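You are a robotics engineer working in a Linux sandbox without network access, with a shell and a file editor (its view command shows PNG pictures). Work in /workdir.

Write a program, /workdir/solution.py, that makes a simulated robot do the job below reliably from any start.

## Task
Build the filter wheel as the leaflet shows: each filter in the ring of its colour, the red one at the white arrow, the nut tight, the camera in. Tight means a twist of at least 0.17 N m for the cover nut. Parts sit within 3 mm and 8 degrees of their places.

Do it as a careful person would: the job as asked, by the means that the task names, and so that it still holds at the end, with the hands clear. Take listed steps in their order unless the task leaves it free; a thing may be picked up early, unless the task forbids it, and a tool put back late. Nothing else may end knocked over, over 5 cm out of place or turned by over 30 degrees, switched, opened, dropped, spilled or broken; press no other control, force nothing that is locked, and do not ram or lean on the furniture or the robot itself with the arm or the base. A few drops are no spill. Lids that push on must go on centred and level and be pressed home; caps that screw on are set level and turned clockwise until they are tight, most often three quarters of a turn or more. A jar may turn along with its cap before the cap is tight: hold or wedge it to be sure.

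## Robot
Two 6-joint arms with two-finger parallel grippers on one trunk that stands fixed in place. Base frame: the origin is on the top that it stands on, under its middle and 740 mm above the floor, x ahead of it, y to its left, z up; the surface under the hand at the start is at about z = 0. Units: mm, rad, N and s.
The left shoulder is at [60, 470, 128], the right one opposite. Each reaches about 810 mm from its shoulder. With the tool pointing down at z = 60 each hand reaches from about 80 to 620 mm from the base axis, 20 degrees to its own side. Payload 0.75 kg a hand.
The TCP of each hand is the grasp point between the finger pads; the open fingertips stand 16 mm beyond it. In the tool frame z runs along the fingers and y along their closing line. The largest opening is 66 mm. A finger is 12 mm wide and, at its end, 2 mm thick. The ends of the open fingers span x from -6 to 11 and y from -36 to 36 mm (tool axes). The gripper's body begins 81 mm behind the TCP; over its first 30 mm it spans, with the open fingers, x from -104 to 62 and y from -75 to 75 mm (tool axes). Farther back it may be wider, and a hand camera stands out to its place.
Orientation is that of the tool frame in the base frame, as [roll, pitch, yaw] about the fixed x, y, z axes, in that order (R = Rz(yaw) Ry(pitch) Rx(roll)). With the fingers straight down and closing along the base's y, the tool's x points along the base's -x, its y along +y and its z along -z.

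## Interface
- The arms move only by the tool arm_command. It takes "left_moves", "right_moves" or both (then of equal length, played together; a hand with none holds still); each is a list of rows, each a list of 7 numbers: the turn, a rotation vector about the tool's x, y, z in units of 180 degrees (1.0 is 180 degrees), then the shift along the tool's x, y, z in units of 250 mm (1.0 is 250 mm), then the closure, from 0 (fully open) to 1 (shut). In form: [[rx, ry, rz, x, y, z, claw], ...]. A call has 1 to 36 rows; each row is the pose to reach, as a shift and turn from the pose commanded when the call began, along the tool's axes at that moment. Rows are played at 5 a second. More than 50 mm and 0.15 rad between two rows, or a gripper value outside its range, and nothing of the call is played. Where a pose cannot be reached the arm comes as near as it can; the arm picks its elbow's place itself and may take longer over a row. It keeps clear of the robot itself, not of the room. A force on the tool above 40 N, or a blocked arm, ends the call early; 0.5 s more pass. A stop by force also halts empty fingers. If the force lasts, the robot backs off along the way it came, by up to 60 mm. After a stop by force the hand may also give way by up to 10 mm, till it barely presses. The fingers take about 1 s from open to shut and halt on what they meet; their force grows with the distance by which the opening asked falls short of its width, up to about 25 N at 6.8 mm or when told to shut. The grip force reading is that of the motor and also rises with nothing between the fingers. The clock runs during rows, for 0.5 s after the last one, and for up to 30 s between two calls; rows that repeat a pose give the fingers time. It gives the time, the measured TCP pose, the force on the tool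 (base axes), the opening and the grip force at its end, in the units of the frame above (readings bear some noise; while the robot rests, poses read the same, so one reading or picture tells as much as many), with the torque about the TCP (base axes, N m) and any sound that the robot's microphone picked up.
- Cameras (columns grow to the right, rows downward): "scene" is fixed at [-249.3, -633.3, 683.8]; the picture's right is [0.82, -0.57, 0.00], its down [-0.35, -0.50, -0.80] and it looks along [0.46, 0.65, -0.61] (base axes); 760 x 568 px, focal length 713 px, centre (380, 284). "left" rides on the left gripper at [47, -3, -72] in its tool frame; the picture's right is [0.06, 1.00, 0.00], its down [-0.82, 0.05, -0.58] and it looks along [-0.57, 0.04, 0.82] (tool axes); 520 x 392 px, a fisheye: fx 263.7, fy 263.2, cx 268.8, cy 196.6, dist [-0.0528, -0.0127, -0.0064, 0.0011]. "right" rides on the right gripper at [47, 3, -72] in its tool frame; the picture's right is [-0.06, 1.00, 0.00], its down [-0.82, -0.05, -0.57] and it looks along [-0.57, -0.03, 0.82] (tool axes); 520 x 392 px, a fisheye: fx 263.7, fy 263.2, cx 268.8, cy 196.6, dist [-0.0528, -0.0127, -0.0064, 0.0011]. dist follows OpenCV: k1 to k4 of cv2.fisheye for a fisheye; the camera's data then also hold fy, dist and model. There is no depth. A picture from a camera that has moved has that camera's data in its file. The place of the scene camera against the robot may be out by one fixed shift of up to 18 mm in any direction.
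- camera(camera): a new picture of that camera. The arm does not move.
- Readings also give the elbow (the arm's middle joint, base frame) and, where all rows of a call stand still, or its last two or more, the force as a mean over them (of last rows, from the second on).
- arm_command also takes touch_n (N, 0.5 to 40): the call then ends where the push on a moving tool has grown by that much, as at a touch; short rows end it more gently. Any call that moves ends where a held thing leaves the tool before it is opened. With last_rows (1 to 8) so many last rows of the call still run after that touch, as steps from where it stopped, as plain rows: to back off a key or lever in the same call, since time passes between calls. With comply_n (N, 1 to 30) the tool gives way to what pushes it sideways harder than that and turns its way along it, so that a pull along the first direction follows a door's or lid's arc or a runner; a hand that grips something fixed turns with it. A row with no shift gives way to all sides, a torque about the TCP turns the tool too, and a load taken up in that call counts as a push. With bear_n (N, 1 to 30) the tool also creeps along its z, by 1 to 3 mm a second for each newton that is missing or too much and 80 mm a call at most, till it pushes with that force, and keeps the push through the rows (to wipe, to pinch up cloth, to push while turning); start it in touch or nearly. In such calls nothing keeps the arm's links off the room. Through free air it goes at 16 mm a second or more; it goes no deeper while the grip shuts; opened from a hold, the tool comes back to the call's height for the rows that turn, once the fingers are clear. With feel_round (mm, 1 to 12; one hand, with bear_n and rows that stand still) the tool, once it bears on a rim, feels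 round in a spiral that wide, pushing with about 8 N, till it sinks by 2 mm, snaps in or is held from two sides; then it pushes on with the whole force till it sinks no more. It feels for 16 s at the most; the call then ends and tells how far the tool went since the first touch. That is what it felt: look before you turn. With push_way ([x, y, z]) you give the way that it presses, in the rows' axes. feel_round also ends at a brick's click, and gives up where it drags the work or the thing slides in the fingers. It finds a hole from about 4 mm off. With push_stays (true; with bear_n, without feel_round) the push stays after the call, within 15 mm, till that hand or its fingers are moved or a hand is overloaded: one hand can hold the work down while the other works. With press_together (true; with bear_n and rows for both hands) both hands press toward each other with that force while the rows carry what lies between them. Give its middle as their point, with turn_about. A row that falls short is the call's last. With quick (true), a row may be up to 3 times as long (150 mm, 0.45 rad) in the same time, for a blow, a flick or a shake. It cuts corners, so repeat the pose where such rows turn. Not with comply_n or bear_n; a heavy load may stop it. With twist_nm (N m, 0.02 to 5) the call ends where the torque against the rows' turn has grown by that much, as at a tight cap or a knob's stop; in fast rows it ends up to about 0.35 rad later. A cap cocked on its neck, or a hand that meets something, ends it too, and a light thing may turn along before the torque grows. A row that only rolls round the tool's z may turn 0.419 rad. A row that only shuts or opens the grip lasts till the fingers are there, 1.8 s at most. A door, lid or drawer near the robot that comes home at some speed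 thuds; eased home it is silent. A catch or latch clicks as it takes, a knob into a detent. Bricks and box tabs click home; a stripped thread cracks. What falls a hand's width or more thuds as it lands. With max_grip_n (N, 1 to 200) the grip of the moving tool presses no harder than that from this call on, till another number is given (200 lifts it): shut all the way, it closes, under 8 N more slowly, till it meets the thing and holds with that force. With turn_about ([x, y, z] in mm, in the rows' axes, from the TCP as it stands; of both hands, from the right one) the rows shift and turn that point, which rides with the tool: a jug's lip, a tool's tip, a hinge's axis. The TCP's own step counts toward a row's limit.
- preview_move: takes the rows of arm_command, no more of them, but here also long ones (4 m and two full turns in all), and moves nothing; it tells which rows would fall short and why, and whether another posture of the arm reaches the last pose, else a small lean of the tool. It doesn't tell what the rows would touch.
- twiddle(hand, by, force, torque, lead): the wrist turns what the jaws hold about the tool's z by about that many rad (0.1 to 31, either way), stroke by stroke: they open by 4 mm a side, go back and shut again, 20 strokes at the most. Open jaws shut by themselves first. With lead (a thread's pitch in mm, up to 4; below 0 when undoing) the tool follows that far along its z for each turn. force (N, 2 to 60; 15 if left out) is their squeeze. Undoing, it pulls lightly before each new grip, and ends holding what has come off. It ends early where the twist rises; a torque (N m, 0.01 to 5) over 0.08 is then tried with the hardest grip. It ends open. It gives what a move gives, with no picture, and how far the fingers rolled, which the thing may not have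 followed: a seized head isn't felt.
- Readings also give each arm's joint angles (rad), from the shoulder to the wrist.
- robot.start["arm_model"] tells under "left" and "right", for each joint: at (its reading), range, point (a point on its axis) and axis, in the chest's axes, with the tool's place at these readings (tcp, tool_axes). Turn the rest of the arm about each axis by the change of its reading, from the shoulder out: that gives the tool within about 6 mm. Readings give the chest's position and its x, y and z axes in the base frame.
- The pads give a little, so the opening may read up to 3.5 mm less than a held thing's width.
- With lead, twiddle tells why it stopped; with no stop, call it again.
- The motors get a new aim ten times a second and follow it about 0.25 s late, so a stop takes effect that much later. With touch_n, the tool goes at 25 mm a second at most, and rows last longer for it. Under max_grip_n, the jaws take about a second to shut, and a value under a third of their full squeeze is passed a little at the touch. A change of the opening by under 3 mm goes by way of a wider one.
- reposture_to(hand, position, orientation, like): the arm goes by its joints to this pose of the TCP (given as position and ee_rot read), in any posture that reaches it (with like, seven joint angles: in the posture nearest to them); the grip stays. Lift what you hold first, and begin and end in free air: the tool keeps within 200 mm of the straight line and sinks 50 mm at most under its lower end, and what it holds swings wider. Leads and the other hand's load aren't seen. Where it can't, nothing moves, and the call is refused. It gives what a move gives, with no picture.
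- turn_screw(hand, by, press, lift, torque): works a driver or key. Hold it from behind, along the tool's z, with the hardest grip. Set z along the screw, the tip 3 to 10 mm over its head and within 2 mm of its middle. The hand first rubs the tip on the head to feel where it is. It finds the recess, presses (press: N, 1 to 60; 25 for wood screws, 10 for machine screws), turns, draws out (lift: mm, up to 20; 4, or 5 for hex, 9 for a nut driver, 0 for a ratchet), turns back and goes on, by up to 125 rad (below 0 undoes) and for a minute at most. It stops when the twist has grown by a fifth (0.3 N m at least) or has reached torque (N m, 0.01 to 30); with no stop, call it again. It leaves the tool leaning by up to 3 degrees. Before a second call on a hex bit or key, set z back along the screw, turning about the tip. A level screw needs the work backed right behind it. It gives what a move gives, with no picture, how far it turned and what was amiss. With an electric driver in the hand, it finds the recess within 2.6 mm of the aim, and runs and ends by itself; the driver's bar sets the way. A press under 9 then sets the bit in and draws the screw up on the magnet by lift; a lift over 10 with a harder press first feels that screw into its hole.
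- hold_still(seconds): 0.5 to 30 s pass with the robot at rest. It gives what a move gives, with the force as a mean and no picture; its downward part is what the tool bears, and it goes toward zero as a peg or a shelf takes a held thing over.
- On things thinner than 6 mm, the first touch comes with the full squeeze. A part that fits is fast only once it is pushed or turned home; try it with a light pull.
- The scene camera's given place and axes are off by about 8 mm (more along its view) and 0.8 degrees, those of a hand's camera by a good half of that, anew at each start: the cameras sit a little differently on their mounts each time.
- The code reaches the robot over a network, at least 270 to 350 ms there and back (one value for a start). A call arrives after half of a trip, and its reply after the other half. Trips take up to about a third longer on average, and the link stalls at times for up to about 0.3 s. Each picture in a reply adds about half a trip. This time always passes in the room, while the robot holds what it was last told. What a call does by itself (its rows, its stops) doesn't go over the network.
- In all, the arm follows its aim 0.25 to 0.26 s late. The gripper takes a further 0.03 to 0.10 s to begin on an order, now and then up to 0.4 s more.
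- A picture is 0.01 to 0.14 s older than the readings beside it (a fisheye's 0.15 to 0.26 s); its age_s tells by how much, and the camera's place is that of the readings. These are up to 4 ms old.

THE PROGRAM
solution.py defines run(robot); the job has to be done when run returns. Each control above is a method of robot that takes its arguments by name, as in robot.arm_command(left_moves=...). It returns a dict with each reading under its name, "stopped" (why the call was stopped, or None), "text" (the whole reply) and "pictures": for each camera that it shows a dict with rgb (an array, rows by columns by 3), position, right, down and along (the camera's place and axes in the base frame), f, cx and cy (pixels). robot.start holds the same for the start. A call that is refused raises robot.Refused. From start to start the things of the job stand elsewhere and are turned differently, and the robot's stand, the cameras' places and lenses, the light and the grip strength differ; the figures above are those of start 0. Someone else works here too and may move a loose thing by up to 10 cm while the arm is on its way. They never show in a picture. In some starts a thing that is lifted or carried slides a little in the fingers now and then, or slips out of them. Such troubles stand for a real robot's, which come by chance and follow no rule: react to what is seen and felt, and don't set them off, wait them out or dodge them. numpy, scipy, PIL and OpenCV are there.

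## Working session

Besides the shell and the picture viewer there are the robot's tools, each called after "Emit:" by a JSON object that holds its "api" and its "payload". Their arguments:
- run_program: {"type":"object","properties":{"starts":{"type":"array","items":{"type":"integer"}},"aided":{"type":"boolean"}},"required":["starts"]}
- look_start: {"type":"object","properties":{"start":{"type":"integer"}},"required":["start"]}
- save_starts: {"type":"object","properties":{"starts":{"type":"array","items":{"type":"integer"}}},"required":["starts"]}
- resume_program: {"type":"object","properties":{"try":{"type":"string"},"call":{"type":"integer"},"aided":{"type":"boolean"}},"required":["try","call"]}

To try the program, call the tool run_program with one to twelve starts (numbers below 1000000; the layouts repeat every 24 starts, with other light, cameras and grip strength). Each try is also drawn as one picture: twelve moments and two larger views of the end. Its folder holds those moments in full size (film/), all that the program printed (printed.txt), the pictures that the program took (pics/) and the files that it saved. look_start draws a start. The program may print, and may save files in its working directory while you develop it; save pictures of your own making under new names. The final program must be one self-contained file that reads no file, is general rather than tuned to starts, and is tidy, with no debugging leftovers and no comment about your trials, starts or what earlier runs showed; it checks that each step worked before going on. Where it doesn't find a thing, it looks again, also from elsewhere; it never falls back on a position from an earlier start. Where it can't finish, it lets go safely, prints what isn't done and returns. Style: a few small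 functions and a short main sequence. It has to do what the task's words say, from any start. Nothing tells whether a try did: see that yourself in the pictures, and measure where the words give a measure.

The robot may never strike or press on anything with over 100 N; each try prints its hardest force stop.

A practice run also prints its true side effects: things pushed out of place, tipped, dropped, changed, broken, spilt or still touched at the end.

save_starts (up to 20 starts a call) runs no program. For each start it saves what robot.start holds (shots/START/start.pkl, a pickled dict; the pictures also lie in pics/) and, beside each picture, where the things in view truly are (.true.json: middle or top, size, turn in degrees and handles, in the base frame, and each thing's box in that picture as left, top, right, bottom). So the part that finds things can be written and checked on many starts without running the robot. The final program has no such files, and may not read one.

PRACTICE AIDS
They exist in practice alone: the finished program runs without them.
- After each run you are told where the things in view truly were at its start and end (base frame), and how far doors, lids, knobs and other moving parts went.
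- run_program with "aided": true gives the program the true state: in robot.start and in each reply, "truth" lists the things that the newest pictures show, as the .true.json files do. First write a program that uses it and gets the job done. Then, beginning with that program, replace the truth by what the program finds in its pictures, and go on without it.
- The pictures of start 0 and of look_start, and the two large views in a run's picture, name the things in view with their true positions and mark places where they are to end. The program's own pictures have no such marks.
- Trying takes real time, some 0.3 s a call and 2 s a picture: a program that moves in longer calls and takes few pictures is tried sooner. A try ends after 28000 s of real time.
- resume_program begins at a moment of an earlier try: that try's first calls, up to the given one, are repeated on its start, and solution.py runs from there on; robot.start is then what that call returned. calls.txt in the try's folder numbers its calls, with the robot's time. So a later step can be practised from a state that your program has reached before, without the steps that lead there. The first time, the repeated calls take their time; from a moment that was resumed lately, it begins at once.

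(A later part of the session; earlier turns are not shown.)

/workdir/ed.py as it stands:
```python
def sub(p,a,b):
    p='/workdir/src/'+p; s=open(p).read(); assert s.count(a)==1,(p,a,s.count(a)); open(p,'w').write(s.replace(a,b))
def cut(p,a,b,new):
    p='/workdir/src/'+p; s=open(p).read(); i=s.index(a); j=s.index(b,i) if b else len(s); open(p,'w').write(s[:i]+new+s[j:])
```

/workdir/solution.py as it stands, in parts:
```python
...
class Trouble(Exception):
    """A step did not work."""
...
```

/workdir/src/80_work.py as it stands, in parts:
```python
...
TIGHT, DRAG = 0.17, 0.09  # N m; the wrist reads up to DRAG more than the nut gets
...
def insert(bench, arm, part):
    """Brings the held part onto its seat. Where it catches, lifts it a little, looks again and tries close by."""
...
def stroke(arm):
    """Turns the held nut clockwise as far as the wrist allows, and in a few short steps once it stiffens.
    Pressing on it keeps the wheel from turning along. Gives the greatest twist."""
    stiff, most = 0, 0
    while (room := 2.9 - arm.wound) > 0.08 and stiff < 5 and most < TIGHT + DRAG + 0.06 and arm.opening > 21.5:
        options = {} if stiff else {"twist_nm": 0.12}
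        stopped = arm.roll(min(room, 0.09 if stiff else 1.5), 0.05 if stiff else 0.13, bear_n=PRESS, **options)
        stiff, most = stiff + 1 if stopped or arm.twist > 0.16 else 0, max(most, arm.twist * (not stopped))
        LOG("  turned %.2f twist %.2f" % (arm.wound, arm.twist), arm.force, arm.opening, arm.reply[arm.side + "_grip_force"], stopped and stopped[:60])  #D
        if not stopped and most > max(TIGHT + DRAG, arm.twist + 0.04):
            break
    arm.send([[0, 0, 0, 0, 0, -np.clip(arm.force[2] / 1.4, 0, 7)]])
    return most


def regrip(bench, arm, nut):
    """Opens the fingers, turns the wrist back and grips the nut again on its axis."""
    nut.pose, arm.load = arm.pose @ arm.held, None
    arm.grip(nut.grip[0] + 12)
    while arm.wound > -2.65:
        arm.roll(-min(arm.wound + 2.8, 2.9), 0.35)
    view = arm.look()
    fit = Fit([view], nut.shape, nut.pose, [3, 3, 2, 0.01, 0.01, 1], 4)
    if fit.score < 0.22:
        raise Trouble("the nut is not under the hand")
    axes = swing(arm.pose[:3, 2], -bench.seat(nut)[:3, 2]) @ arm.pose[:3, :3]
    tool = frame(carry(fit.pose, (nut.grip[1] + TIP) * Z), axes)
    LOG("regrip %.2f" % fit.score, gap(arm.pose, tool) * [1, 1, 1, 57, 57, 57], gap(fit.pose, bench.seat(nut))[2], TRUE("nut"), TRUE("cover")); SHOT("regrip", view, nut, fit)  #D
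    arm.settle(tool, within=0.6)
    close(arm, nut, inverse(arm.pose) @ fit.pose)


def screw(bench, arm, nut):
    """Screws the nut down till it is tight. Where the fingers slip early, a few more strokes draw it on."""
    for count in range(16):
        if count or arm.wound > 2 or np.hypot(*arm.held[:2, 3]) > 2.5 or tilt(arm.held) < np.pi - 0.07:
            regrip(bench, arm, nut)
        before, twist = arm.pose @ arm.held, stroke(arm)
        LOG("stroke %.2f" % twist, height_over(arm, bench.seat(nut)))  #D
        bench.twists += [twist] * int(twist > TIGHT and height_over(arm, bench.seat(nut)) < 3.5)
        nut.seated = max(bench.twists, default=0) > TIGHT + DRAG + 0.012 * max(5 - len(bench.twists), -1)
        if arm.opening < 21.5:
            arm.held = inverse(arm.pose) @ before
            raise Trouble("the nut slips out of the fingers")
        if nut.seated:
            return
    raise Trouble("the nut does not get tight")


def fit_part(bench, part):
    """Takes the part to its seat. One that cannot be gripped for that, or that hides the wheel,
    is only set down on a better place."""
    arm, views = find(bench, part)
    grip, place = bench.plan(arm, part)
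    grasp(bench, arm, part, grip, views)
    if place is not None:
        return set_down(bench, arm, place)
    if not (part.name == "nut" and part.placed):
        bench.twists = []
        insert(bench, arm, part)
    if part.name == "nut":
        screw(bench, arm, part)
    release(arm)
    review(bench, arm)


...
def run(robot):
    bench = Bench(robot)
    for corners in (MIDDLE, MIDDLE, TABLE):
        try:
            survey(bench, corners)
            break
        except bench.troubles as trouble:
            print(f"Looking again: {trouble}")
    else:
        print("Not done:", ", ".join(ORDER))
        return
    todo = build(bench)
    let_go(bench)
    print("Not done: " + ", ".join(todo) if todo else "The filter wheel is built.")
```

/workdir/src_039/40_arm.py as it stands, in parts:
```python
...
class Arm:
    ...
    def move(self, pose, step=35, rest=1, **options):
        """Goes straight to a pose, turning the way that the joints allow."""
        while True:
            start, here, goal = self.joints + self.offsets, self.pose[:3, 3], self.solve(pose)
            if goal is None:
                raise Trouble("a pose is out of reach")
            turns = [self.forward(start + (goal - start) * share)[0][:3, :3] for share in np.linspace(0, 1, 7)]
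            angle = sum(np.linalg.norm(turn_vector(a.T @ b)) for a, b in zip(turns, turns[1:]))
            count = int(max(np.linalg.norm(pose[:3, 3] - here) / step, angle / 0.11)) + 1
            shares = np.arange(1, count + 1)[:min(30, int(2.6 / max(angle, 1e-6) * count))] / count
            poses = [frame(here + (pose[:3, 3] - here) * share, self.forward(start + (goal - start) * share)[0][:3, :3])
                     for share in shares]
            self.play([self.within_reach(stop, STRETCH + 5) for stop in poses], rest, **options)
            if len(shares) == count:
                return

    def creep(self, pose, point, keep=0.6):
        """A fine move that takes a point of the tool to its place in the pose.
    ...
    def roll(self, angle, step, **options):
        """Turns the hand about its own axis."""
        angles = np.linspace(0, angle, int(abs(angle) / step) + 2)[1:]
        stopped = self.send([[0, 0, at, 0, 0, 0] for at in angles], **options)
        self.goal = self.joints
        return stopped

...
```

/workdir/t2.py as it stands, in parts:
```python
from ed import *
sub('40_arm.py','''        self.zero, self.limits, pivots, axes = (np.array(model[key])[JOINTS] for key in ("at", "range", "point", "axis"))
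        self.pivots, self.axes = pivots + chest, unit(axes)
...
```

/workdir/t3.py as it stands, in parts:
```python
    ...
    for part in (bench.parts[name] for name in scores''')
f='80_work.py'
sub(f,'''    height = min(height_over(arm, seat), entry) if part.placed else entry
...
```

```bash
cd /workdir && head -c 1500 runs/041_start169/log.txt; ls runs/041_start168/film runs/041_start168/pics | head -60 | tr '\n' ' '
```

```text
   0    0 SURVEY [[ 120 -200]
 [ 400  220]]
  28   60    > arm_command stops so far: 1, the hardest at 40 N stopped in row 15 (left hand): the force on the tool passed its limit at 40 N (the readings are from after the stop) (hand on the other arm); the commanded pose is now the measured one
  28   60 SURVEY [[ 120 -200]
 [ 400  220]]
  28   60 SURVEY [[ -60 -600]
 [ 560  620]]
 100  214 sightings 0.77 0.75 0.83 0.79 0.43 0.80 0.80 0.92 0.87 0.88 0.90 0.81 0.85 0.88
 100  214 lead disc err [-0.5  0.6 -0.5] tilt 0.4/0
 100  214 lead purple err [-1.4  1.6 -1.2] tilt 34.9/39
 100  214 lead blue err [-0.9  1.  -1.7] tilt 2.4/0
 100  214 lead green err [-1.8  0.5 -4.9] tilt 1.4/0
 100  214 lead yellow err [0.4 0.6 5.7] tilt 15.7/0
 100  214 lead red err [-1.   1.9 -0.7] tilt 1.0/0
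 100  214 lead cover err [-8.6 -2.4  0.3] tilt 0.3/0
 100  214 lead nut err [-0.4 -1.5 -2.4] tilt 2.1/0 err [276.1 494.   10. ] tilt 62.6/0 err [350.9 418.7   2. ] tilt 98.1/0
 100  214 lead camera err [ 0.2 -0.1  1.7] tilt 0.8/0
 100  214 ===== disc 1
 104  251 find disc [305.4 224.9  10.5] 0.81 err [-0.6  0.5 -0. ] tilt 0.2/0 2 | err [-0.3  0.6 -0.1] tilt 0.2/0 | err [-0.8  0.4 -0.4] tilt 0.4/0
 105  251 cost 2.0 lean 0.0 None
 107  264 hover 0.81 0.86 err [-0.8  0.5  0.3] tilt 0.2/0
 110  270 at grip [ 0.3  0.1 -0.2  0.2 -0.1 -0.3]
 112  272 in hand disc 0.84 [-0.5  0.2 -0.5 -0.1  0.2  0.1] open 18.9
 114  275 in hand disc 0.75 [-0.1  0.   0.  -0.1 -0.2  0. ] open 18.9
 117  279 in hand disc 0.83 [-0.runs/041_start168/film: 00_0s.png 01_778s.png 02_2189s.png 03_4984s.png 04_7518s.png 05_11338s.png 06_15428s.png 07_22095s.png 08_25771s.png 09_31642s.png 10_36908s.png 11_43815s.png  runs/041_start168/pics: 000_left.json 000_left.png 000_right.json 000_right.png 000_scene.json 000_scene.png 002_left.json 002_left.png 005_left.json 005_left.png 007_left.json 007_left.png 010_left.json 010_left.png 012_left.json 012_left.png 016_left.json 016_left.png 019_left.json 019_left.png 021_left.json 021_left.png 023_left.json 023_left.png 028_left.json 028_left.png 030_left.json 030_left.png 033_left.json 033_left.png 035_left.json 035_left.png 
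```

View /workdir/runs/041_start168/film.png

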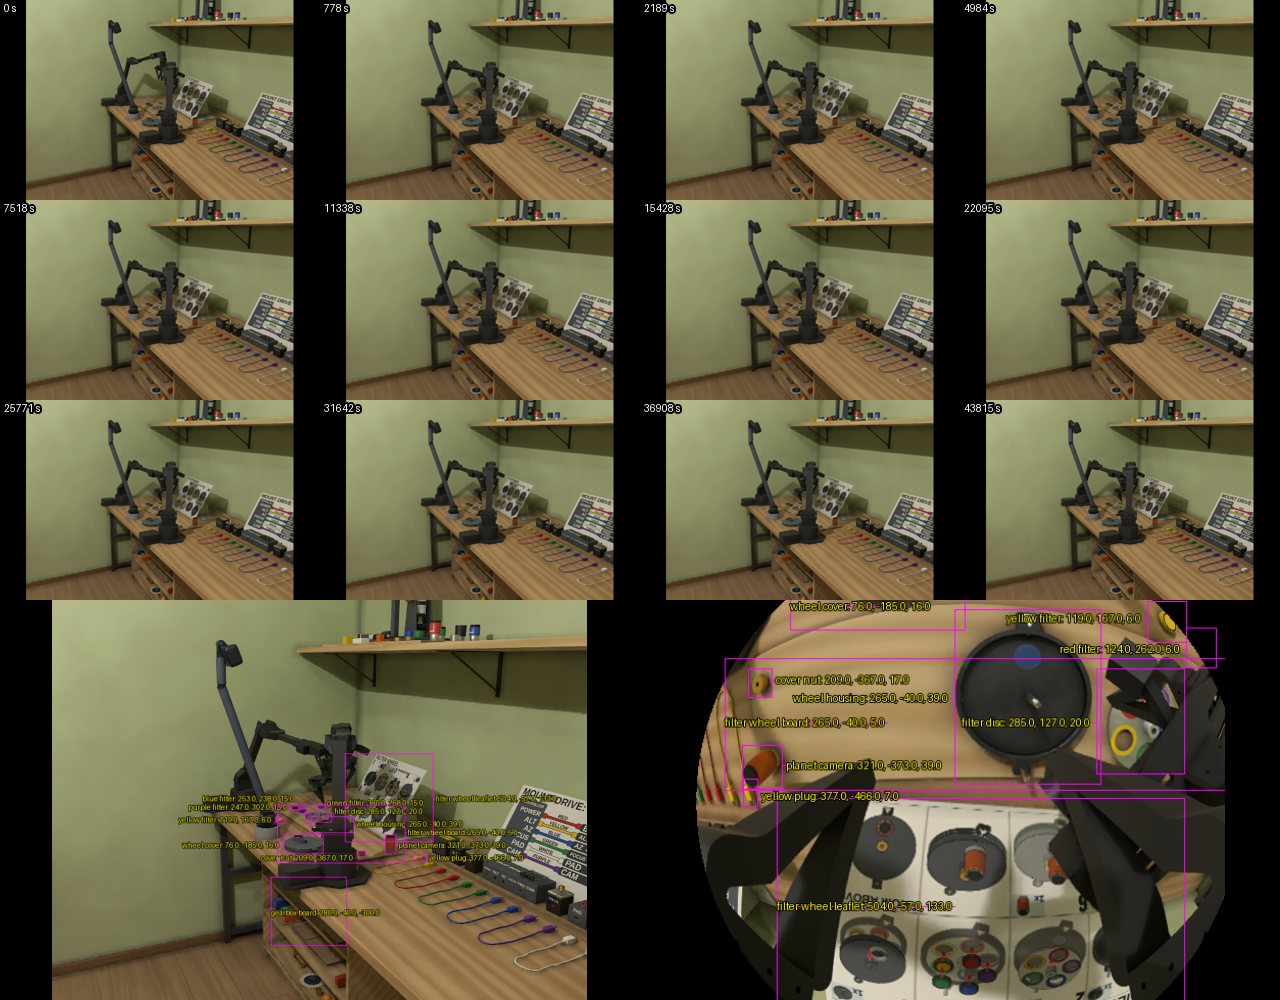

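```bash
cd /workdir && rm -rf runs/041_start168/pics && python3 - <<'E'
from ed import *
sub('40_arm.py','''        """Goes straight to a pose, turning the way that the joints allow."""
        while True:
''','''        """Goes straight to a pose, turning the way that the joints allow; a long way takes several calls."""
        for _ in range(6):
''')
sub('40_arm.py','''            if len(shares) == count:
                return
''','''            if len(shares) == count:
                return
        raise Trouble(f"the {self.side} hand does not get on")
''')
sub('80_work.py','''    while (room := 2.9 - arm.wound) > 0.08 and stiff < 5 and most < TIGHT + DRAG + 0.06 and arm.opening > 21.5:
        options = {} if stiff else {"twist_nm": 0.12}
''','''    for _ in range(40):
        room, options = 2.9 - arm.wound, {} if stiff else {"twist_nm": 0.12}
        if room <= 0.08 or stiff >= 5 or most >= TIGHT + DRAG + 0.06 or arm.opening <= 21.5:
            break
''')
sub('80_work.py','''    while arm.wound > -2.65:
        arm.roll(-min(arm.wound + 2.8, 2.9), 0.35)
''','''    for _ in range(4):
        if arm.wound > -2.65:
            arm.roll(-min(arm.wound + 2.8, 2.9), 0.35)
''')
E
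./build.sh; grep -n "while\|#D\|LOG\|SHOT\|SAVE\|open(\|pickle\|TRUE(" solution.py; awk 'length>120{print FNR": "length}' solution.py; python3 -m pyflakes solution.py 2>&1 | head; diff <(cat src_039/[1-8]*.py | grep -v '#D$') solution.py; grep -c "turned" runs/040*/log.txt | head -3
```

```text
1365 solution.py
683:    for start in itertools.takewhile(lambda _: best.score < 0.65, range(70)):
1030:        while sweeps and not leads:
1188:    while aimed > -14 and height - aimed < (1.5 if arm.force[2] > 6 else 6):
1331:    while (todo := [name for name in ORDER if not bench.parts[name].seated]) and tries[todo[0]] < 9:
python3.13: No module named pyflakes
550,551c550,551
<         """Goes straight to a pose, turning the way that the joints allow."""
<         while True:
---
>         """Goes straight to a pose, turning the way that the joints allow; a long way takes several calls."""
>         for _ in range(6):
563a564
>         raise Trouble(f"the {self.side} hand does not get on")
976c977
< def look_round(arm, housing):
---
> def look_round(arm, housing, corners):
980c981
<     fits = [fit for view in wide[2:8] for fit in spot([arm.locate(view)], housing, MIDDLE)]
---
>     fits = [fit for view in wide[2:8] for fit in spot([arm.locate(view)], housing, corners)]
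990,991c991,992
< def survey(bench):
<     """Looks over the table with both hands, calibrates both arms on the housing and notes where everything is."""
---
> def survey(bench, corners):
>     """Finds the housing between the corners, calibrates both arms on it and notes where everything else is."""
994c995
<     rounds = [(arm, *look_round(arm, housing)) for arm in bench.arms]
---
>     rounds = [(arm, *look_round(arm, housing, corners)) for arm in bench.arms]
1252,1253c1253,1256
<     while (room := 2.9 - arm.wound) > 0.08 and stiff < 5 and most < TIGHT + DRAG + 0.06 and arm.opening > 21.5:
<         options = {} if stiff else {"twist_nm": 0.12}
---
>     for _ in range(40):
>         room, options = 2.9 - arm.wound, {} if stiff else {"twist_nm": 0.12}
>         if room <= 0.08 or stiff >= 5 or most >= TIGHT + DRAG + 0.06 or arm.opening <= 21.5:
>             break
1266,1267c1269,1271
<     while arm.wound > -2.65:
<         arm.roll(-min(arm.wound + 2.8, 2.9), 0.35)
---
>     for _ in range(4):
>         if arm.wound > -2.65:
>             arm.roll(-min(arm.wound + 2.8, 2.9), 0.35)
1350c1354
<     for _ in range(2):
---
>     for corners in (MIDDLE, MIDDLE, TABLE):
1352c1356
<             survey(bench)
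---
>             survey(bench, corners)
1362,1363d1365
< 
< 
runs/040_start156/log.txt:29
runs/040_start159/log.txt:28
runs/040_start160/log.txt:29
```

```bash
cd /workdir && python3 - <<'E'
from ed import *
sub('80_work.py','''    print("Not done: " + ", ".join(todo) if todo else "The filter wheel is built.")''','''    if todo:
        print("Not done:", ", ".join(todo))
    else:
        print(f"The filter wheel is built; the wrist read {max(bench.twists):.2f} N m on the nut.")''')
E
./build.sh && tail -22 solution.py && grep -n "twists" solution.py && rm -rf src_042 && cp -r src src_042 && cp solution.py final_042.py
```

```text
1368 solution.py
            looked = not (part.placed or dropped)
            let_go(bench)
    return todo


def run(robot):
    bench = Bench(robot)
    for corners in (MIDDLE, MIDDLE, TABLE):
        try:
            survey(bench, corners)
            break
        except bench.troubles as trouble:
            print(f"Looking again: {trouble}")
    else:
        print("Not done:", ", ".join(ORDER))
        return
    todo = build(bench)
    let_go(bench)
    if todo:
        print("Not done:", ", ".join(todo))
    else:
        print(f"The filter wheel is built; the wrist read {max(bench.twists):.2f} N m on the nut.")
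794:        self.twists, self.failures, self.dice = [], 0, np.random.default_rng(0)
1288:        bench.twists += [twist] * int(twist > TIGHT and height_over(arm, bench.seat(nut)) < 3.5)
1289:        nut.seated = max(bench.twists, default=0) > TIGHT + DRAG + 0.012 * max(5 - len(bench.twists), -1)
1307:        bench.twists = []
1368:        print(f"The filter wheel is built; the wrist read {max(bench.twists):.2f} N m on the nut.")
```

```bash
cd /workdir && python3 - <<'E'
from ed import *
sub('80_work.py','''    if not (part.name == "nut" and part.placed):
        bench.twists = []
        insert(bench, arm, part)
    if part.name == "nut":
        screw(bench, arm, part)
''','''    if part.name == "nut":
        screw(bench, arm, part)
    else:
        insert(bench, arm, part)
''')
sub('80_work.py','''    """Screws the nut down till it is tight. Where the fingers slip early, a few more strokes draw it on."""
''','''    """Sets the nut on and screws it down till it is tight. Where the fingers slip, a few more strokes draw it on."""
    if not nut.placed:
        bench.twists = []
        insert(bench, arm, nut)
''')
E
./build.sh && awk 'length>120{print FNR": "length}' solution.py; sed -n '/^def screw/,/^def let_go/p' solution.py; rm -rf src_042 && cp -r src src_042 && cp solution.py final_042.py
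```

```text
1370 solution.py
def screw(bench, arm, nut):
    """Sets the nut on and screws it down till it is tight. Where the fingers slip, a few more strokes draw it on."""
    if not nut.placed:
        bench.twists = []
        insert(bench, arm, nut)
    for count in range(16):
        if count or arm.wound > 2 or np.hypot(*arm.held[:2, 3]) > 2.5 or tilt(arm.held) < np.pi - 0.07:
            regrip(bench, arm, nut)
        before, twist = arm.pose @ arm.held, stroke(arm)
        bench.twists += [twist] * int(twist > TIGHT and height_over(arm, bench.seat(nut)) < 3.5)
        nut.seated = max(bench.twists, default=0) > TIGHT + DRAG + 0.012 * max(5 - len(bench.twists), -1)
        if arm.opening < 21.5:
            arm.held = inverse(arm.pose) @ before
            raise Trouble("the nut slips out of the fingers")
        if nut.seated:
            return
    raise Trouble("the nut does not get tight")


def fit_part(bench, part):
    """Takes the part to its seat. One that cannot be gripped for that, or that hides the wheel,
    is only set down on a better place."""
    arm, views = find(bench, part)
    grip, place = bench.plan(arm, part)
    grasp(bench, arm, part, grip, views)
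    if place is not None:
        return set_down(bench, arm, place)
    if part.name == "nut":
        screw(bench, arm, part)
    else:
        insert(bench, arm, part)
    release(arm)
    review(bench, arm)


def let_go(bench):
```

Emit:
{"api": "run_program", "payload": {"starts": [192,193,194,195,196,197,198,199,200,201]}}

```text
start 192: the program ran to its end; ended at 986 s after 574 calls; force stops 0; side effects: none; picture: runs/042_start192/film.png
truly, at the start (base frame, mm): filter disc middle [285.0, 127.0, 20.0], turned -40.0 degrees; red filter middle [124.0, 262.0, 6.0], turned 177.0 degrees; yellow filter middle [119.0, 167.0, 6.0], turned 88.0 degrees; green filter middle [360.0, 268.0, 15.0], turned -133.0 degrees; blue filter middle [253.0, 238.0, 15.0], turned -90.0 degrees; purple filter middle [247.0, 302.0, 15.0], turned -180.0 degrees; wheel cover middle [76.0, -185.0, 16.0], turned -175.0 degrees; planet camera middle [321.0, -373.0, 39.0], turned 65.0 degrees; cover nut middle [209.0, -367.0, 17.0], turned -139.0 degrees; filter wheel leaflet middle [504.0, -57.0, 133.0], turned -95.0 degrees; wheel housing middle [265.0, -40.0, 39.0], turned -90.0 degrees; filter wheel board middle [265.0, -40.0, 5.0], turned -90.0 degrees; yellow plug middle [377.0, -466.0, 7.0], turned -90.0 degrees; yellow lead middle [263.0, -498.0, 3.0]
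truly, at the end (base frame, mm): filter disc middle [267.0, -37.0, 28.0], turned -91.0 degrees; red filter middle [225.0, -36.0, 25.0], turned -133.0 degrees; yellow filter middle [253.0, -77.0, 25.0], turned 80.0 degrees; green filter middle [300.0, -62.0, 25.0], turned -167.0 degrees; blue filter middle [301.0, -13.0, 25.0], turned -49.0 degrees; purple filter middle [255.0, 3.0, 25.0], turned 167.0 degrees; wheel cover middle [277.0, -37.0, 41.0], turned -91.0 degrees; planet camera middle [226.0, -36.0, 74.0], turned 120.0 degrees; cover nut middle [267.0, -36.0, 63.0], turned -158.0 degrees; yellow plug middle [377.0, -466.0, 7.0], turned -90.0 degrees; yellow plug middle [377.0, -530.0, 7.0], turned -90.0 degrees; yellow lead middle [263.0, -498.0, 3.0]; red plug middle [376.0, -591.0, 7.0], turned -90.0 degrees; red plug middle [376.0, -655.0, 7.0], turned -90.0 degrees; red lead middle [263.0, -623.0, 3.0]; green plug middle [378.0, -716.0, 7.0], turned -90.0 degrees
The filter wheel is built; the wrist read 0.41 N m on the nut.

start 193: the program ran to its end; ended at 963 s after 564 calls; force stops 0; side effects: none; picture: runs/042_start193/film.png
truly, at the start (base frame, mm): filter disc middle [309.0, 227.0, 20.0], turned -109.0 degrees; red filter middle [217.0, 505.0, 6.0], turned 161.0 degrees; yellow filter middle [89.0, 208.0, 6.0], turned -97.0 degrees; green filter middle [313.0, 391.0, 15.0], turned -120.0 degrees; blue filter middle [253.0, 338.0, 15.0], turned -90.0 degrees; purple filter middle [258.0, 425.0, 13.0], turned -172.0 degrees; wheel cover middle [225.0, -123.0, 25.0], turned -77.0 degrees; planet camera middle [359.0, -259.0, 39.0], turned 106.0 degrees; cover nut middle [189.0, -295.0, 17.0], turned -43.0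 degrees; wheel housing middle [264.0, 60.0, 39.0], turned -90.0 degrees; filter wheel board middle [265.0, 60.0, 5.0], turned -90.0 degrees; filter wheel leaflet middle [506.0, 67.0, 133.0], turned -89.0 degrees; yellow plug middle [377.0, -366.0, 7.0], turned -90.0 degrees; yellow lead middle [263.0, -398.0, 3.0]
truly, at the end (base frame, mm): filter disc middle [266.0, 65.0, 28.0], turned -91.0 degrees; red filter middle [224.0, 66.0, 25.0], turned 175.0 degrees; yellow filter middle [253.0, 25.0, 25.0], turned -81.0 degrees; green filter middle [299.0, 40.0, 25.0], turned 161.0 degrees; blue filter middle [300.0, 89.0, 25.0], turned -71.0 degrees; purple filter middle [253.0, 105.0, 25.0], turned 31.0 degrees; wheel cover middle [275.0, 64.0, 41.0], turned -91.0 degrees; planet camera middle [224.0, 65.0, 74.0], turned 136.0 degrees; cover nut middle [266.0, 65.0, 63.0], turned -130.0 degrees; red plug middle [376.0, -491.0, 7.0], turned -90.0 degrees; yellow plug middle [377.0, -430.0, 7.0], turned -90.0 degrees; red plug middle [376.0, -555.0, 7.0], turned -90.0 degrees; yellow plug middle [377.0, -366.0, 7.0], turned -90.0 degrees; red lead middle [263.0, -523.0, 3.0]; yellow lead middle [263.0, -398.0, 3.0]; green plug middle [378.0, -616.0, 7.0], turned -90.0 degrees
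The filter wheel is built; the wrist read 0.38 N m on the nut.

start 194: the program ran to its end; ended at 1084 s after 638 calls; force stops 0; side effects: none; picture: runs/042_start194/film.png
truly, at the start (base frame, mm): filter disc middle [285.0, 127.0, 20.0], turned -40.0 degrees; red filter middle [188.0, 295.0, 15.0], turned 35.0 degrees; yellow filter middle [193.0, 195.0, 15.0], turned -90.0 degrees; green filter middle [320.0, 240.0, 15.0], turned -90.0 degrees; blue filter middle [253.0, 238.0, 15.0], turned -90.0 degrees; purple filter middle [292.0, 390.0, 6.0], turned -156.0 degrees; wheel cover middle [269.0, -218.0, 25.0], turned -90.0 degrees; planet camera middle [323.0, -377.0, 39.0], turned 89.0 degrees; cover nut middle [186.0, -368.0, 17.0], turned 167.0 degrees; wheel housing middle [265.0, -40.0, 39.0], turned -90.0 degrees; filter wheel board middle [265.0, -40.0, 5.0], turned -90.0 degrees; filter wheel leaflet middle [501.0, -91.0, 133.0], turned -90.0 degrees; yellow plug middle [377.0, -466.0, 7.0], turned -90.0 degrees; yellow lead middle [263.0, -498.0, 3.0]; yellow plug middle [377.0, -530.0, 7.0], turned -90.0 degrees
truly, at the end (base frame, mm): filter disc middle [266.0, -39.0, 28.0], turned -90.0 degrees; red filter middle [223.0, -40.0, 25.0], turned 95.0 degrees; yellow filter middle [252.0, -80.0, 25.0], turned -102.0 degrees; green filter middle [299.0, -65.0, 25.0], turned -88.0 degrees; blue filter middle [299.0, -15.0, 25.0], turned -56.0 degrees; purple filter middle [253.0, 0.0, 25.0], turned 129.0 degrees; wheel cover middle [275.0, -39.0, 41.0], turned -90.0 degrees; planet camera middle [224.0, -38.0, 74.0], turned 140.0 degrees; cover nut middle [265.0, -39.0, 63.0], turned 170.0 degrees; yellow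 plug middle [377.0, -466.0, 7.0], turned -90.0 degrees; yellow plug middle [377.0, -530.0, 7.0], turned -90.0 degrees; yellow lead middle [263.0, -498.0, 3.0]; red plug middle [376.0, -591.0, 7.0], turned -90.0 degrees; red plug middle [376.0, -655.0, 7.0], turned -90.0 degrees; red lead middle [263.0, -623.0, 3.0]; green plug middle [378.0, -716.0, 7.0], turned -90.0 degrees
The filter wheel is built; the wrist read 0.33 N m on the nut.

start 195: the program ran to its end; ended at 1038 s after 585 calls; force stops 0; side effects: none; picture: runs/042_start195/film.png
truly, at the start (base frame, mm): filter disc middle [285.0, 128.0, 20.0], turned -40.0 degrees; red filter middle [188.0, 318.0, 15.0], turned 12.0 degrees; yellow filter middle [112.0, 49.0, 6.0], turned -123.0 degrees; green filter middle [320.0, 240.0, 15.0], turned -90.0 degrees; blue filter middle [253.0, 238.0, 15.0], turned -90.0 degrees; purple filter middle [292.0, 393.0, 6.0], turned 46.0 degrees; wheel cover middle [147.0, -231.0, 23.0], turned -120.0 degrees; planet camera middle [317.0, -385.0, 39.0], turned 52.0 degrees; cover nut middle [191.0, -388.0, 17.0], turned 88.0 degrees; filter wheel leaflet middle [492.0, -49.0, 133.0], turned -89.0 degrees; wheel housing middle [265.0, -40.0, 39.0], turned -90.0 degrees; filter wheel board middle [265.0, -40.0, 5.0], turned -90.0 degrees; yellow plug middle [378.0, -466.0, 7.0], turned -90.0 degrees; yellow lead middle [263.0, -498.0, 3.0]; yellow plug middle [378.0, -530.0, 7.0], turned -90.0 degrees
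truly, at the end (base frame, mm): filter disc middle [266.0, -40.0, 28.0], turned -90.0 degrees; red filter middle [223.0, -40.0, 25.0], turned -122.0 degrees; yellow filter middle [252.0, -80.0, 25.0], turned 63.0 degrees; green filter middle [299.0, -66.0, 25.0], turned -133.0 degrees; blue filter middle [299.0, -16.0, 25.0], turned 178.0 degrees; purple filter middle [252.0, -1.0, 25.0], turned -33.0 degrees; wheel cover middle [274.0, -40.0, 41.0], turned -90.0 degrees; planet camera middle [223.0, -40.0, 74.0], turned 79.0 degrees; cover nut middle [265.0, -40.0, 63.0], turned 92.0 degrees; yellow plug middle [378.0, -466.0, 7.0], turned -90.0 degrees; yellow plug middle [378.0, -530.0, 7.0], turned -90.0 degrees; red plug middle [376.0, -591.0, 7.0], turned -90.0 degrees; yellow lead middle [263.0, -498.0, 3.0]; red plug middle [376.0, -655.0, 7.0], turned -90.0 degrees; red lead middle [263.0, -623.0, 3.0]; green plug middle [378.0, -716.0, 7.0], turned -90.0 degrees
The filter wheel is built; the wrist read 0.33 N m on the nut.

start 196: the program ran to its end; ended at 1119 s after 621 calls; force stops 0; side effects: none; picture: runs/042_start196/film.png
truly, at the start (base frame, mm): filter disc middle [285.0, 127.0, 20.0], turned -40.0 degrees; red filter middle [186.0, 275.0, 15.0], turned -169.0 degrees; yellow filter middle [193.0, 195.0, 15.0], turned -90.0 degrees; green filter middle [438.0, 284.0, 6.0], turned -111.0 degrees; blue filter middle [253.0, 238.0, 15.0], turned -90.0 degrees; purple filter middle [176.0, 366.0, 6.0], turned 32.0 degrees; wheel cover middle [269.0, -218.0, 25.0], turned -90.0 degrees; planet camera middle [486.0, -368.0, 30.0], turned -22.0 degrees; cover nut middle [226.0, -371.0, 17.0], turned -76.0 degrees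; filter wheel leaflet middle [497.0, -90.0, 133.0], turned -89.0 degrees; wheel housing middle [264.0, -40.0, 39.0], turned -90.0 degrees; filter wheel board middle [265.0, -40.0, 5.0], turned -90.0 degrees; yellow plug middle [377.0, -466.0, 7.0], turned -90.0 degrees; yellow lead middle [263.0, -498.0, 3.0]
truly, at the end (base frame, mm): filter disc middle [267.0, -39.0, 28.0], turned -89.0 degrees; red filter middle [224.0, -39.0, 25.0], turned -40.0 degrees; yellow filter middle [254.0, -79.0, 25.0], turned -135.0 degrees; green filter middle [300.0, -62.0, 25.0], turned -162.0 degrees; blue filter middle [300.0, -14.0, 25.0], turned -131.0 degrees; purple filter middle [253.0, 2.0, 25.0], turned 22.0 degrees; wheel cover middle [276.0, -38.0, 41.0], turned -90.0 degrees; planet camera middle [225.0, -37.0, 74.0], turned 119.0 degrees; cover nut middle [266.0, -38.0, 63.0], turned -68.0 degrees; yellow plug middle [377.0, -466.0, 7.0], turned -90.0 degrees; yellow plug middle [377.0, -530.0, 7.0], turned -90.0 degrees; yellow lead middle [263.0, -498.0, 3.0]; red plug middle [376.0, -591.0, 7.0], turned -90.0 degrees; red plug middle [376.0, -655.0, 7.0], turned -90.0 degrees; red lead middle [263.0, -623.0, 3.0]; green plug middle [378.0, -716.0, 7.0], turned -90.0 degrees
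Trying again: the nut slips out of the fingers
The filter wheel is built; the wrist read 0.33 N m on the nut.

start 197: the program ran to its end; ended at 985 s after 555 calls; force stops 0; side effects: none; picture: runs/042_start197/film.png
truly, at the start (base frame, mm): filter disc middle [285.0, 228.0, 20.0], turned -40.0 degrees; red filter middle [184.0, 425.0, 13.0], turned -147.0 degrees; yellow filter middle [154.0, 251.0, 11.0], turned -90.0 degrees; green filter middle [331.0, 359.0, 15.0], turned -93.0 degrees; blue filter middle [253.0, 338.0, 15.0], turned -90.0 degrees; purple filter middle [329.0, 431.0, 11.0], turned 85.0 degrees; wheel cover middle [234.0, -123.0, 25.0], turned 85.0 degrees; planet camera middle [275.0, -357.0, 21.0], turned 13.0 degrees; cover nut middle [115.0, -316.0, 8.0], turned 138.0 degrees; wheel housing middle [264.0, 60.0, 39.0], turned -90.0 degrees; filter wheel board middle [265.0, 60.0, 5.0], turned -90.0 degrees; filter wheel leaflet middle [509.0, 115.0, 133.0], turned -91.0 degrees; yellow plug middle [378.0, -366.0, 7.0], turned -90.0 degrees; yellow lead middle [263.0, -398.0, 3.0]
truly, at the end (base frame, mm): filter disc middle [266.0, 61.0, 28.0], turned -90.0 degrees; red filter middle [223.0, 61.0, 25.0], turned -136.0 degrees; yellow filter middle [252.0, 21.0, 25.0], turned -72.0 degrees; green filter middle [300.0, 36.0, 25.0], turned -117.0 degrees; blue filter middle [300.0, 85.0, 25.0], turned -162.0 degrees; purple filter middle [253.0, 101.0, 25.0], turned -29.0 degrees; wheel cover middle [274.0, 60.0, 41.0], turned -89.0 degrees; planet camera middle [223.0, 60.0, 74.0], turned -83.0 degrees; cover nut middle [265.0, 61.0, 63.0], turned -169.0 degrees; red plug middle [376.0, -491.0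, 7.0], turned -90.0 degrees; yellow plug middle [378.0, -430.0, 7.0], turned -90.0 degrees; red plug middle [376.0, -555.0, 7.0], turned -90.0 degrees; yellow plug middle [378.0, -366.0, 7.0], turned -90.0 degrees; red lead middle [263.0, -523.0, 3.0]; yellow lead middle [263.0, -398.0, 3.0]; green plug middle [378.0, -616.0, 7.0], turned -90.0 degrees
Trying again: the left hand was stopped in row 7 (left hand): the force on the tool changed by as much as was asked; the commanded pose now lies on the row's line, as far along as the tool got
The filter wheel is built; the wrist read 0.36 N m on the nut.

start 198: the program ran to its end; ended at 1114 s after 661 calls; force stops 0; side effects: none; picture: runs/042_start198/film.png
truly, at the start (base frame, mm): filter disc middle [285.0, 178.0, 20.0], turned -40.0 degrees; red filter middle [181.0, 368.0, 15.0], turned 127.0 degrees; yellow filter middle [111.0, 280.0, 6.0], turned -53.0 degrees; green filter middle [320.0, 290.0, 15.0], turned -90.0 degrees; blue filter middle [253.0, 288.0, 15.0], turned -90.0 degrees; purple filter middle [189.0, 438.0, 6.0], turned 59.0 degrees; wheel cover middle [148.0, -216.0, 23.0], turned -51.0 degrees; planet camera middle [302.0, -341.0, 39.0], turned -14.0 degrees; cover nut middle [224.0, -382.0, 8.0], turned 112.0 degrees; filter wheel leaflet middle [506.0, 8.0, 133.0], turned -93.0 degrees; wheel housing middle [264.0, 10.0, 39.0], turned -90.0 degrees; filter wheel board middle [265.0, 10.0, 5.0], turned -90.0 degrees; yellow plug middle [378.0, -416.0, 7.0], turned -90.0 degrees; yellow lead middle [263.0, -448.0, 3.0]; yellow plug middle [378.0, -480.0, 7.0], turned -90.0 degrees
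truly, at the end (base frame, mm): filter disc middle [268.0, 13.0, 28.0], turned -91.0 degrees; red filter middle [226.0, 14.0, 25.0], turned 9.0 degrees; yellow filter middle [254.0, -27.0, 25.0], turned -88.0 degrees; green filter middle [301.0, -12.0, 25.0], turned -42.0 degrees; blue filter middle [302.0, 37.0, 25.0], turned 179.0 degrees; purple filter middle [255.0, 53.0, 25.0], turned -102.0 degrees; wheel cover middle [277.0, 13.0, 41.0], turned -90.0 degrees; planet camera middle [225.0, 14.0, 74.0], turned 0.0 degrees; cover nut middle [267.0, 13.0, 63.0], turned 162.0 degrees; yellow plug middle [378.0, -480.0, 7.0], turned -90.0 degrees; yellow plug middle [378.0, -416.0, 7.0], turned -90.0 degrees; red plug middle [376.0, -541.0, 7.0], turned -90.0 degrees; yellow lead middle [263.0, -448.0, 3.0]; red plug middle [376.0, -605.0, 7.0], turned -90.0 degrees; red lead middle [263.0, -573.0, 3.0]; green plug middle [378.0, -666.0, 7.0], turned -90.0 degrees
The filter wheel is built; the wrist read 0.46 N m on the nut.

start 199: the program ran to its end; ended at 1423 s after 759 calls; force stops 0; side effects: none; picture: runs/042_start199/film.png
truly, at the start (base frame, mm): filter disc middle [285.0, 128.0, 20.0], turned -40.0 degrees; red filter middle [139.0, 365.0, 6.0], turned 89.0 degrees; yellow filter middle [91.0, 165.0, 6.0], turned -31.0 degrees; green filter middle [370.0, 249.0, 13.0], turned -20.0 degrees; blue filter middle [256.0, 257.0, 15.0], turned -73.0 degrees; purple filter middle [314.0, 369.0, 6.0], turned 162.0 degrees; wheel cover middle [123.0, -235.0, 21.0], turned 8.0 degrees; planet camera middle [416.0, -423.0, 19.0], turned 43.0 degrees; cover nut middle [205.0, -414.0, 13.0], turned 1.0 degrees; filter wheel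 leaflet middle [504.0, -33.0, 133.0], turned -95.0 degrees; wheel housing middle [265.0, -40.0, 39.0], turned -90.0 degrees; filter wheel board middle [265.0, -40.0, 5.0], turned -90.0 degrees; yellow plug middle [377.0, -466.0, 7.0], turned -92.0 degrees; yellow lead middle [263.0, -498.0, 3.0]; yellow plug middle [378.0, -530.0, 7.0], turned -90.0 degrees
truly, at the end (base frame, mm): filter disc middle [266.0, -39.0, 28.0], turned -90.0 degrees; red filter middle [223.0, -40.0, 25.0], turned -41.0 degrees; yellow filter middle [253.0, -80.0, 25.0], turned -44.0 degrees; green filter middle [299.0, -64.0, 25.0], turned 5.0 degrees; blue filter middle [299.0, -15.0, 25.0], turned -143.0 degrees; purple filter middle [252.0, 0.0, 25.0], turned 67.0 degrees; wheel cover middle [275.0, -38.0, 41.0], turned -90.0 degrees; planet camera middle [224.0, -38.0, 74.0], turned 163.0 degrees; cover nut middle [265.0, -39.0, 63.0], turned -87.0 degrees; yellow plug middle [377.0, -466.0, 7.0], turned -92.0 degrees; yellow plug middle [378.0, -530.0, 7.0], turned -90.0 degrees; yellow lead middle [263.0, -498.0, 3.0]; red plug middle [376.0, -591.0, 7.0], turned -90.0 degrees; red plug middle [376.0, -655.0, 7.0], turned -90.0 degrees; red lead middle [263.0, -623.0, 3.0]; green plug middle [378.0, -716.0, 7.0], turned -90.0 degrees
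Trying again: the right hand was stopped in row 1 (right hand): the held thing left the tool; the commanded pose is now the measured one
Trying again: the right hand was stopped in row 9 (right hand): the held thing left the tool; the commanded pose is now the measured one
The filter wheel is built; the wrist read 0.32 N m on the nut.

start 200: the program ran to its end; ended at 1203 s after 651 calls; force stops 0; side effects: none; picture: runs/042_start200/film.png
truly, at the start (base frame, mm): filter disc middle [285.0, 228.0, 20.0], turned -40.0 degrees; red filter middle [250.0, 461.0, 6.0], turned -179.0 degrees; yellow filter middle [193.0, 295.0, 15.0], turned -90.0 degrees; green filter middle [302.0, 351.0, 15.0], turned 101.0 degrees; blue filter middle [253.0, 338.0, 15.0], turned -90.0 degrees; purple filter middle [434.0, 400.0, 6.0], turned -46.0 degrees; wheel cover middle [163.0, -213.0, 25.0], turned 83.0 degrees; planet camera middle [424.0, -237.0, 30.0], turned 158.0 degrees; cover nut middle [151.0, -329.0, 8.0], turned 84.0 degrees; wheel housing middle [264.0, 60.0, 39.0], turned -90.0 degrees; filter wheel board middle [265.0, 60.0, 5.0], turned -90.0 degrees; filter wheel leaflet middle [502.0, 50.0, 133.0], turned -88.0 degrees; yellow plug middle [378.0, -366.0, 7.0], turned -90.0 degrees; yellow lead middle [263.0, -398.0, 3.0]
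truly, at the end (base frame, mm): filter disc middle [266.0, 61.0, 28.0], turned -90.0 degrees; red filter middle [223.0, 60.0, 25.0], turned -148.0 degrees; yellow filter middle [254.0, 21.0, 25.0], turned -119.0 degrees; green filter middle [300.0, 36.0, 25.0], turned 42.0 degrees; blue filter middle [300.0, 86.0, 25.0], turned -170.0 degrees; purple filter middle [253.0, 101.0, 25.0], turned -151.0 degrees; wheel cover middle [275.0, 61.0, 41.0], turned -89.0 degrees; planet camera middle [224.0, 61.0, 74.0], turned -178.0 degrees; cover nut middle [265.0, 61.0, 63.0], turned 94.0 degrees; red plug middle [376.0, -491.0, 7.0], turned -90.0 degrees; yellow plug middle [378.0, -430.0, 7.0], turned -90.0 degrees; red plug middle [376.0, -555.0, 7.0], turned -90.0 degrees; yellow plug middle [378.0, -366.0, 7.0], turned -90.0 degrees; red lead middle [263.0, -523.0, 3.0]; yellow lead middle [263.0, -398.0, 3.0]; green plug middle [378.0, -616.0, 7.0], turned -90.0 degrees
Trying again: the left hand was stopped in row 12 (left hand): the held thing left the tool; the commanded pose is now the measured one
Trying again: the right hand was stopped in row 10 (right hand): the held thing left the tool; the commanded pose is now the measured one
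The filter wheel is built; the wrist read 0.48 N m on the nut.

start 201: the program ran to its end; ended at 1198 s after 669 calls; force stops 0; side effects: none; picture: runs/042_start201/film.png
truly, at the start (base frame, mm): filter disc middle [217.0, 188.0, 20.0], turned 5.0 degrees; red filter middle [158.0, 320.0, 12.0], turned -35.0 degrees; yellow filter middle [93.0, 150.0, 6.0], turned 7.0 degrees; green filter middle [320.0, 290.0, 15.0], turned -90.0 degrees; blue filter middle [253.0, 288.0, 15.0], turned -90.0 degrees; purple filter middle [278.0, 466.0, 6.0], turned 53.0 degrees; wheel cover middle [269.0, -168.0, 25.0], turned -90.0 degrees; planet camera middle [293.0, -380.0, 30.0], turned 168.0 degrees; cover nut middle [227.0, -333.0, 17.0], turned -148.0 degrees; wheel housing middle [264.0, 10.0, 39.0], turned -90.0 degrees; filter wheel leaflet middle [509.0, 19.0, 133.0], turned -89.0 degrees; filter wheel board middle [265.0, 10.0, 5.0], turned -90.0 degrees; yellow plug middle [377.0, -416.0, 7.0], turned -90.0 degrees; yellow lead middle [263.0, -448.0, 3.0]; yellow plug middle [377.0, -480.0, 7.0], turned -90.0 degrees
truly, at the end (base frame, mm): wheel cover middle [277.0, 15.0, 41.0], turned -90.0 degrees; planet camera middle [226.0, 14.0, 74.0], turned -168.0 degrees; cover nut middle [267.0, 14.0, 63.0], turned -102.0 degrees; yellow plug middle [377.0, -480.0, 7.0], turned -90.0 degrees; yellow plug middle [377.0, -416.0, 7.0], turned -90.0 degrees; red plug middle [376.0, -541.0, 7.0], turned -90.0 degrees; yellow lead middle [263.0, -448.0, 3.0]; red plug middle [376.0, -605.0, 7.0], turned -90.0 degrees; red lead middle [263.0, -573.0, 3.0]; green plug middle [378.0, -666.0, 7.0], turned -90.0 degrees; wiring chart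 middle [634.0, -760.0, 133.0], turned -90.0 degrees
Trying again: the right hand was stopped in row 1 (right hand): the held thing left the tool; the commanded pose is now the measured one
Trying again: the nut slips out of the fingers
The filter wheel is built; the wrist read 0.37 N m on the nut.
```

View /workdir/runs/042_start201/film.png

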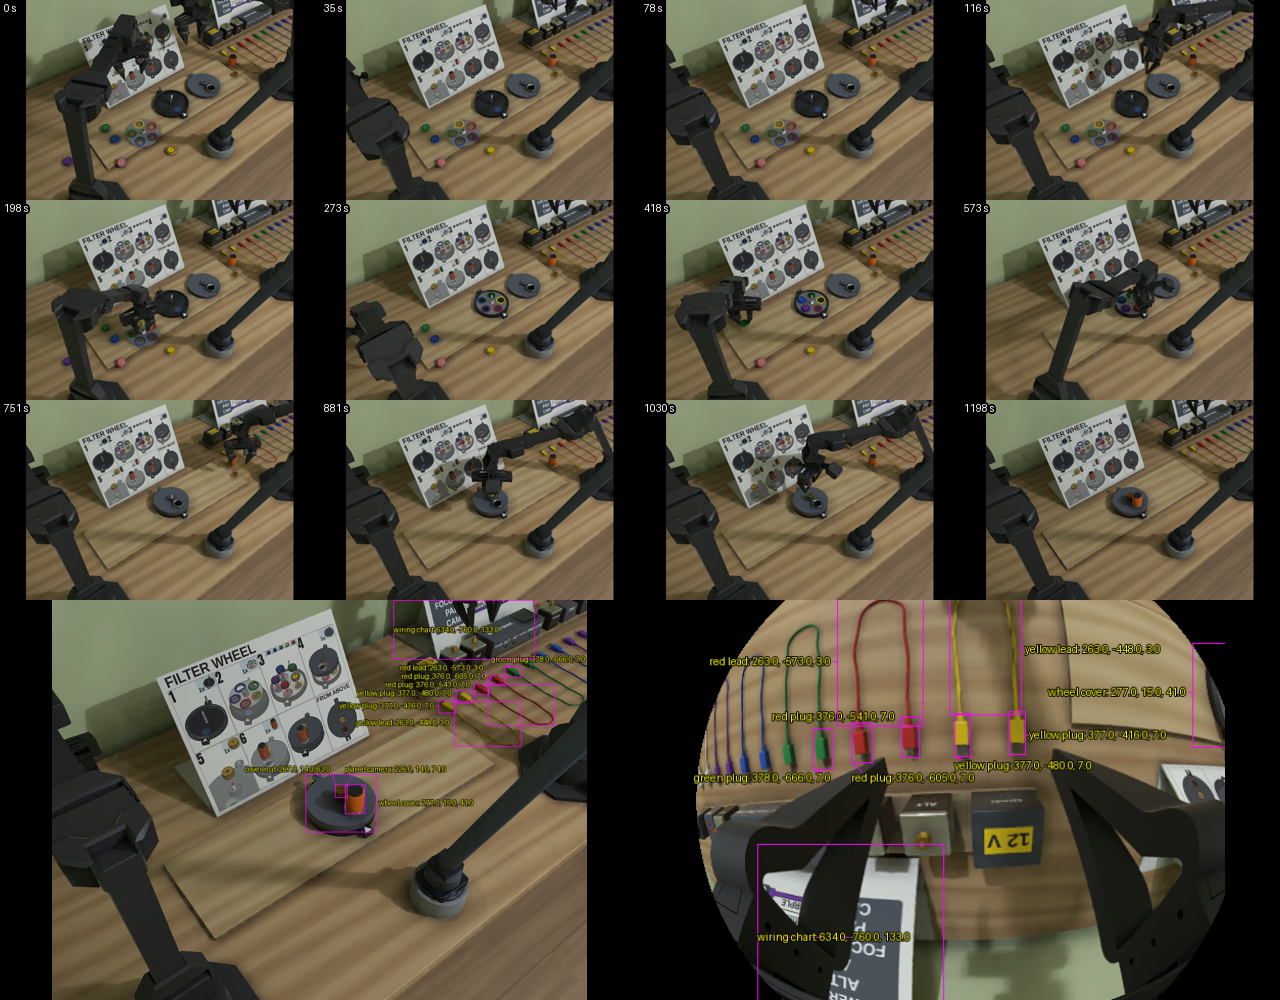

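```bash
cd /workdir && python3 - <<'E'
import glob,cv2,numpy as np,os
fs=sorted(glob.glob('runs/042_start201/pics/*_right.png'),key=lambda f:int(os.path.basename(f).split('_')[0]))
fs=[f for f in fs if int(os.path.basename(f).split('_')[0])>200]
print(len(fs),[os.path.basename(f)[:4] for f in fs])
ims=[]
for f in fs[:20]:
    im=cv2.resize(cv2.imread(f)[::-1,::-1],None,fx=.62,fy=.62,interpolation=cv2.INTER_AREA); cv2.putText(im,os.path.basename(f)[:4],(2,14),0,.5,(0,255,255),1); ims.append(im)
while len(ims)%5: ims.append(ims[0]*0)
cv2.imwrite('v/a.png',np.vstack([np.hstack(ims[i:i+5]) for i in range(0,len(ims),5)]))
E
```

```text
52 ['377_', '379_', '382_', '384_', '387_', '392_', '394_', '405_', '407_', '409_', '411_', '413_', '415_', '419_', '425_', '427_', '431_', '460_', '462_', '464_', '467_', '470_', '478_', '480_', '482_', '498_', '506_', '516_', '524_', '533_', '541_', '551_', '559_', '569_', '572_', '581_', '589_', '599_', '605_', '613_', '621_', '635_', '637_', '672_', '674_', '677_', '688_', '691_', '695_', '704_', '721_', '723_']
```

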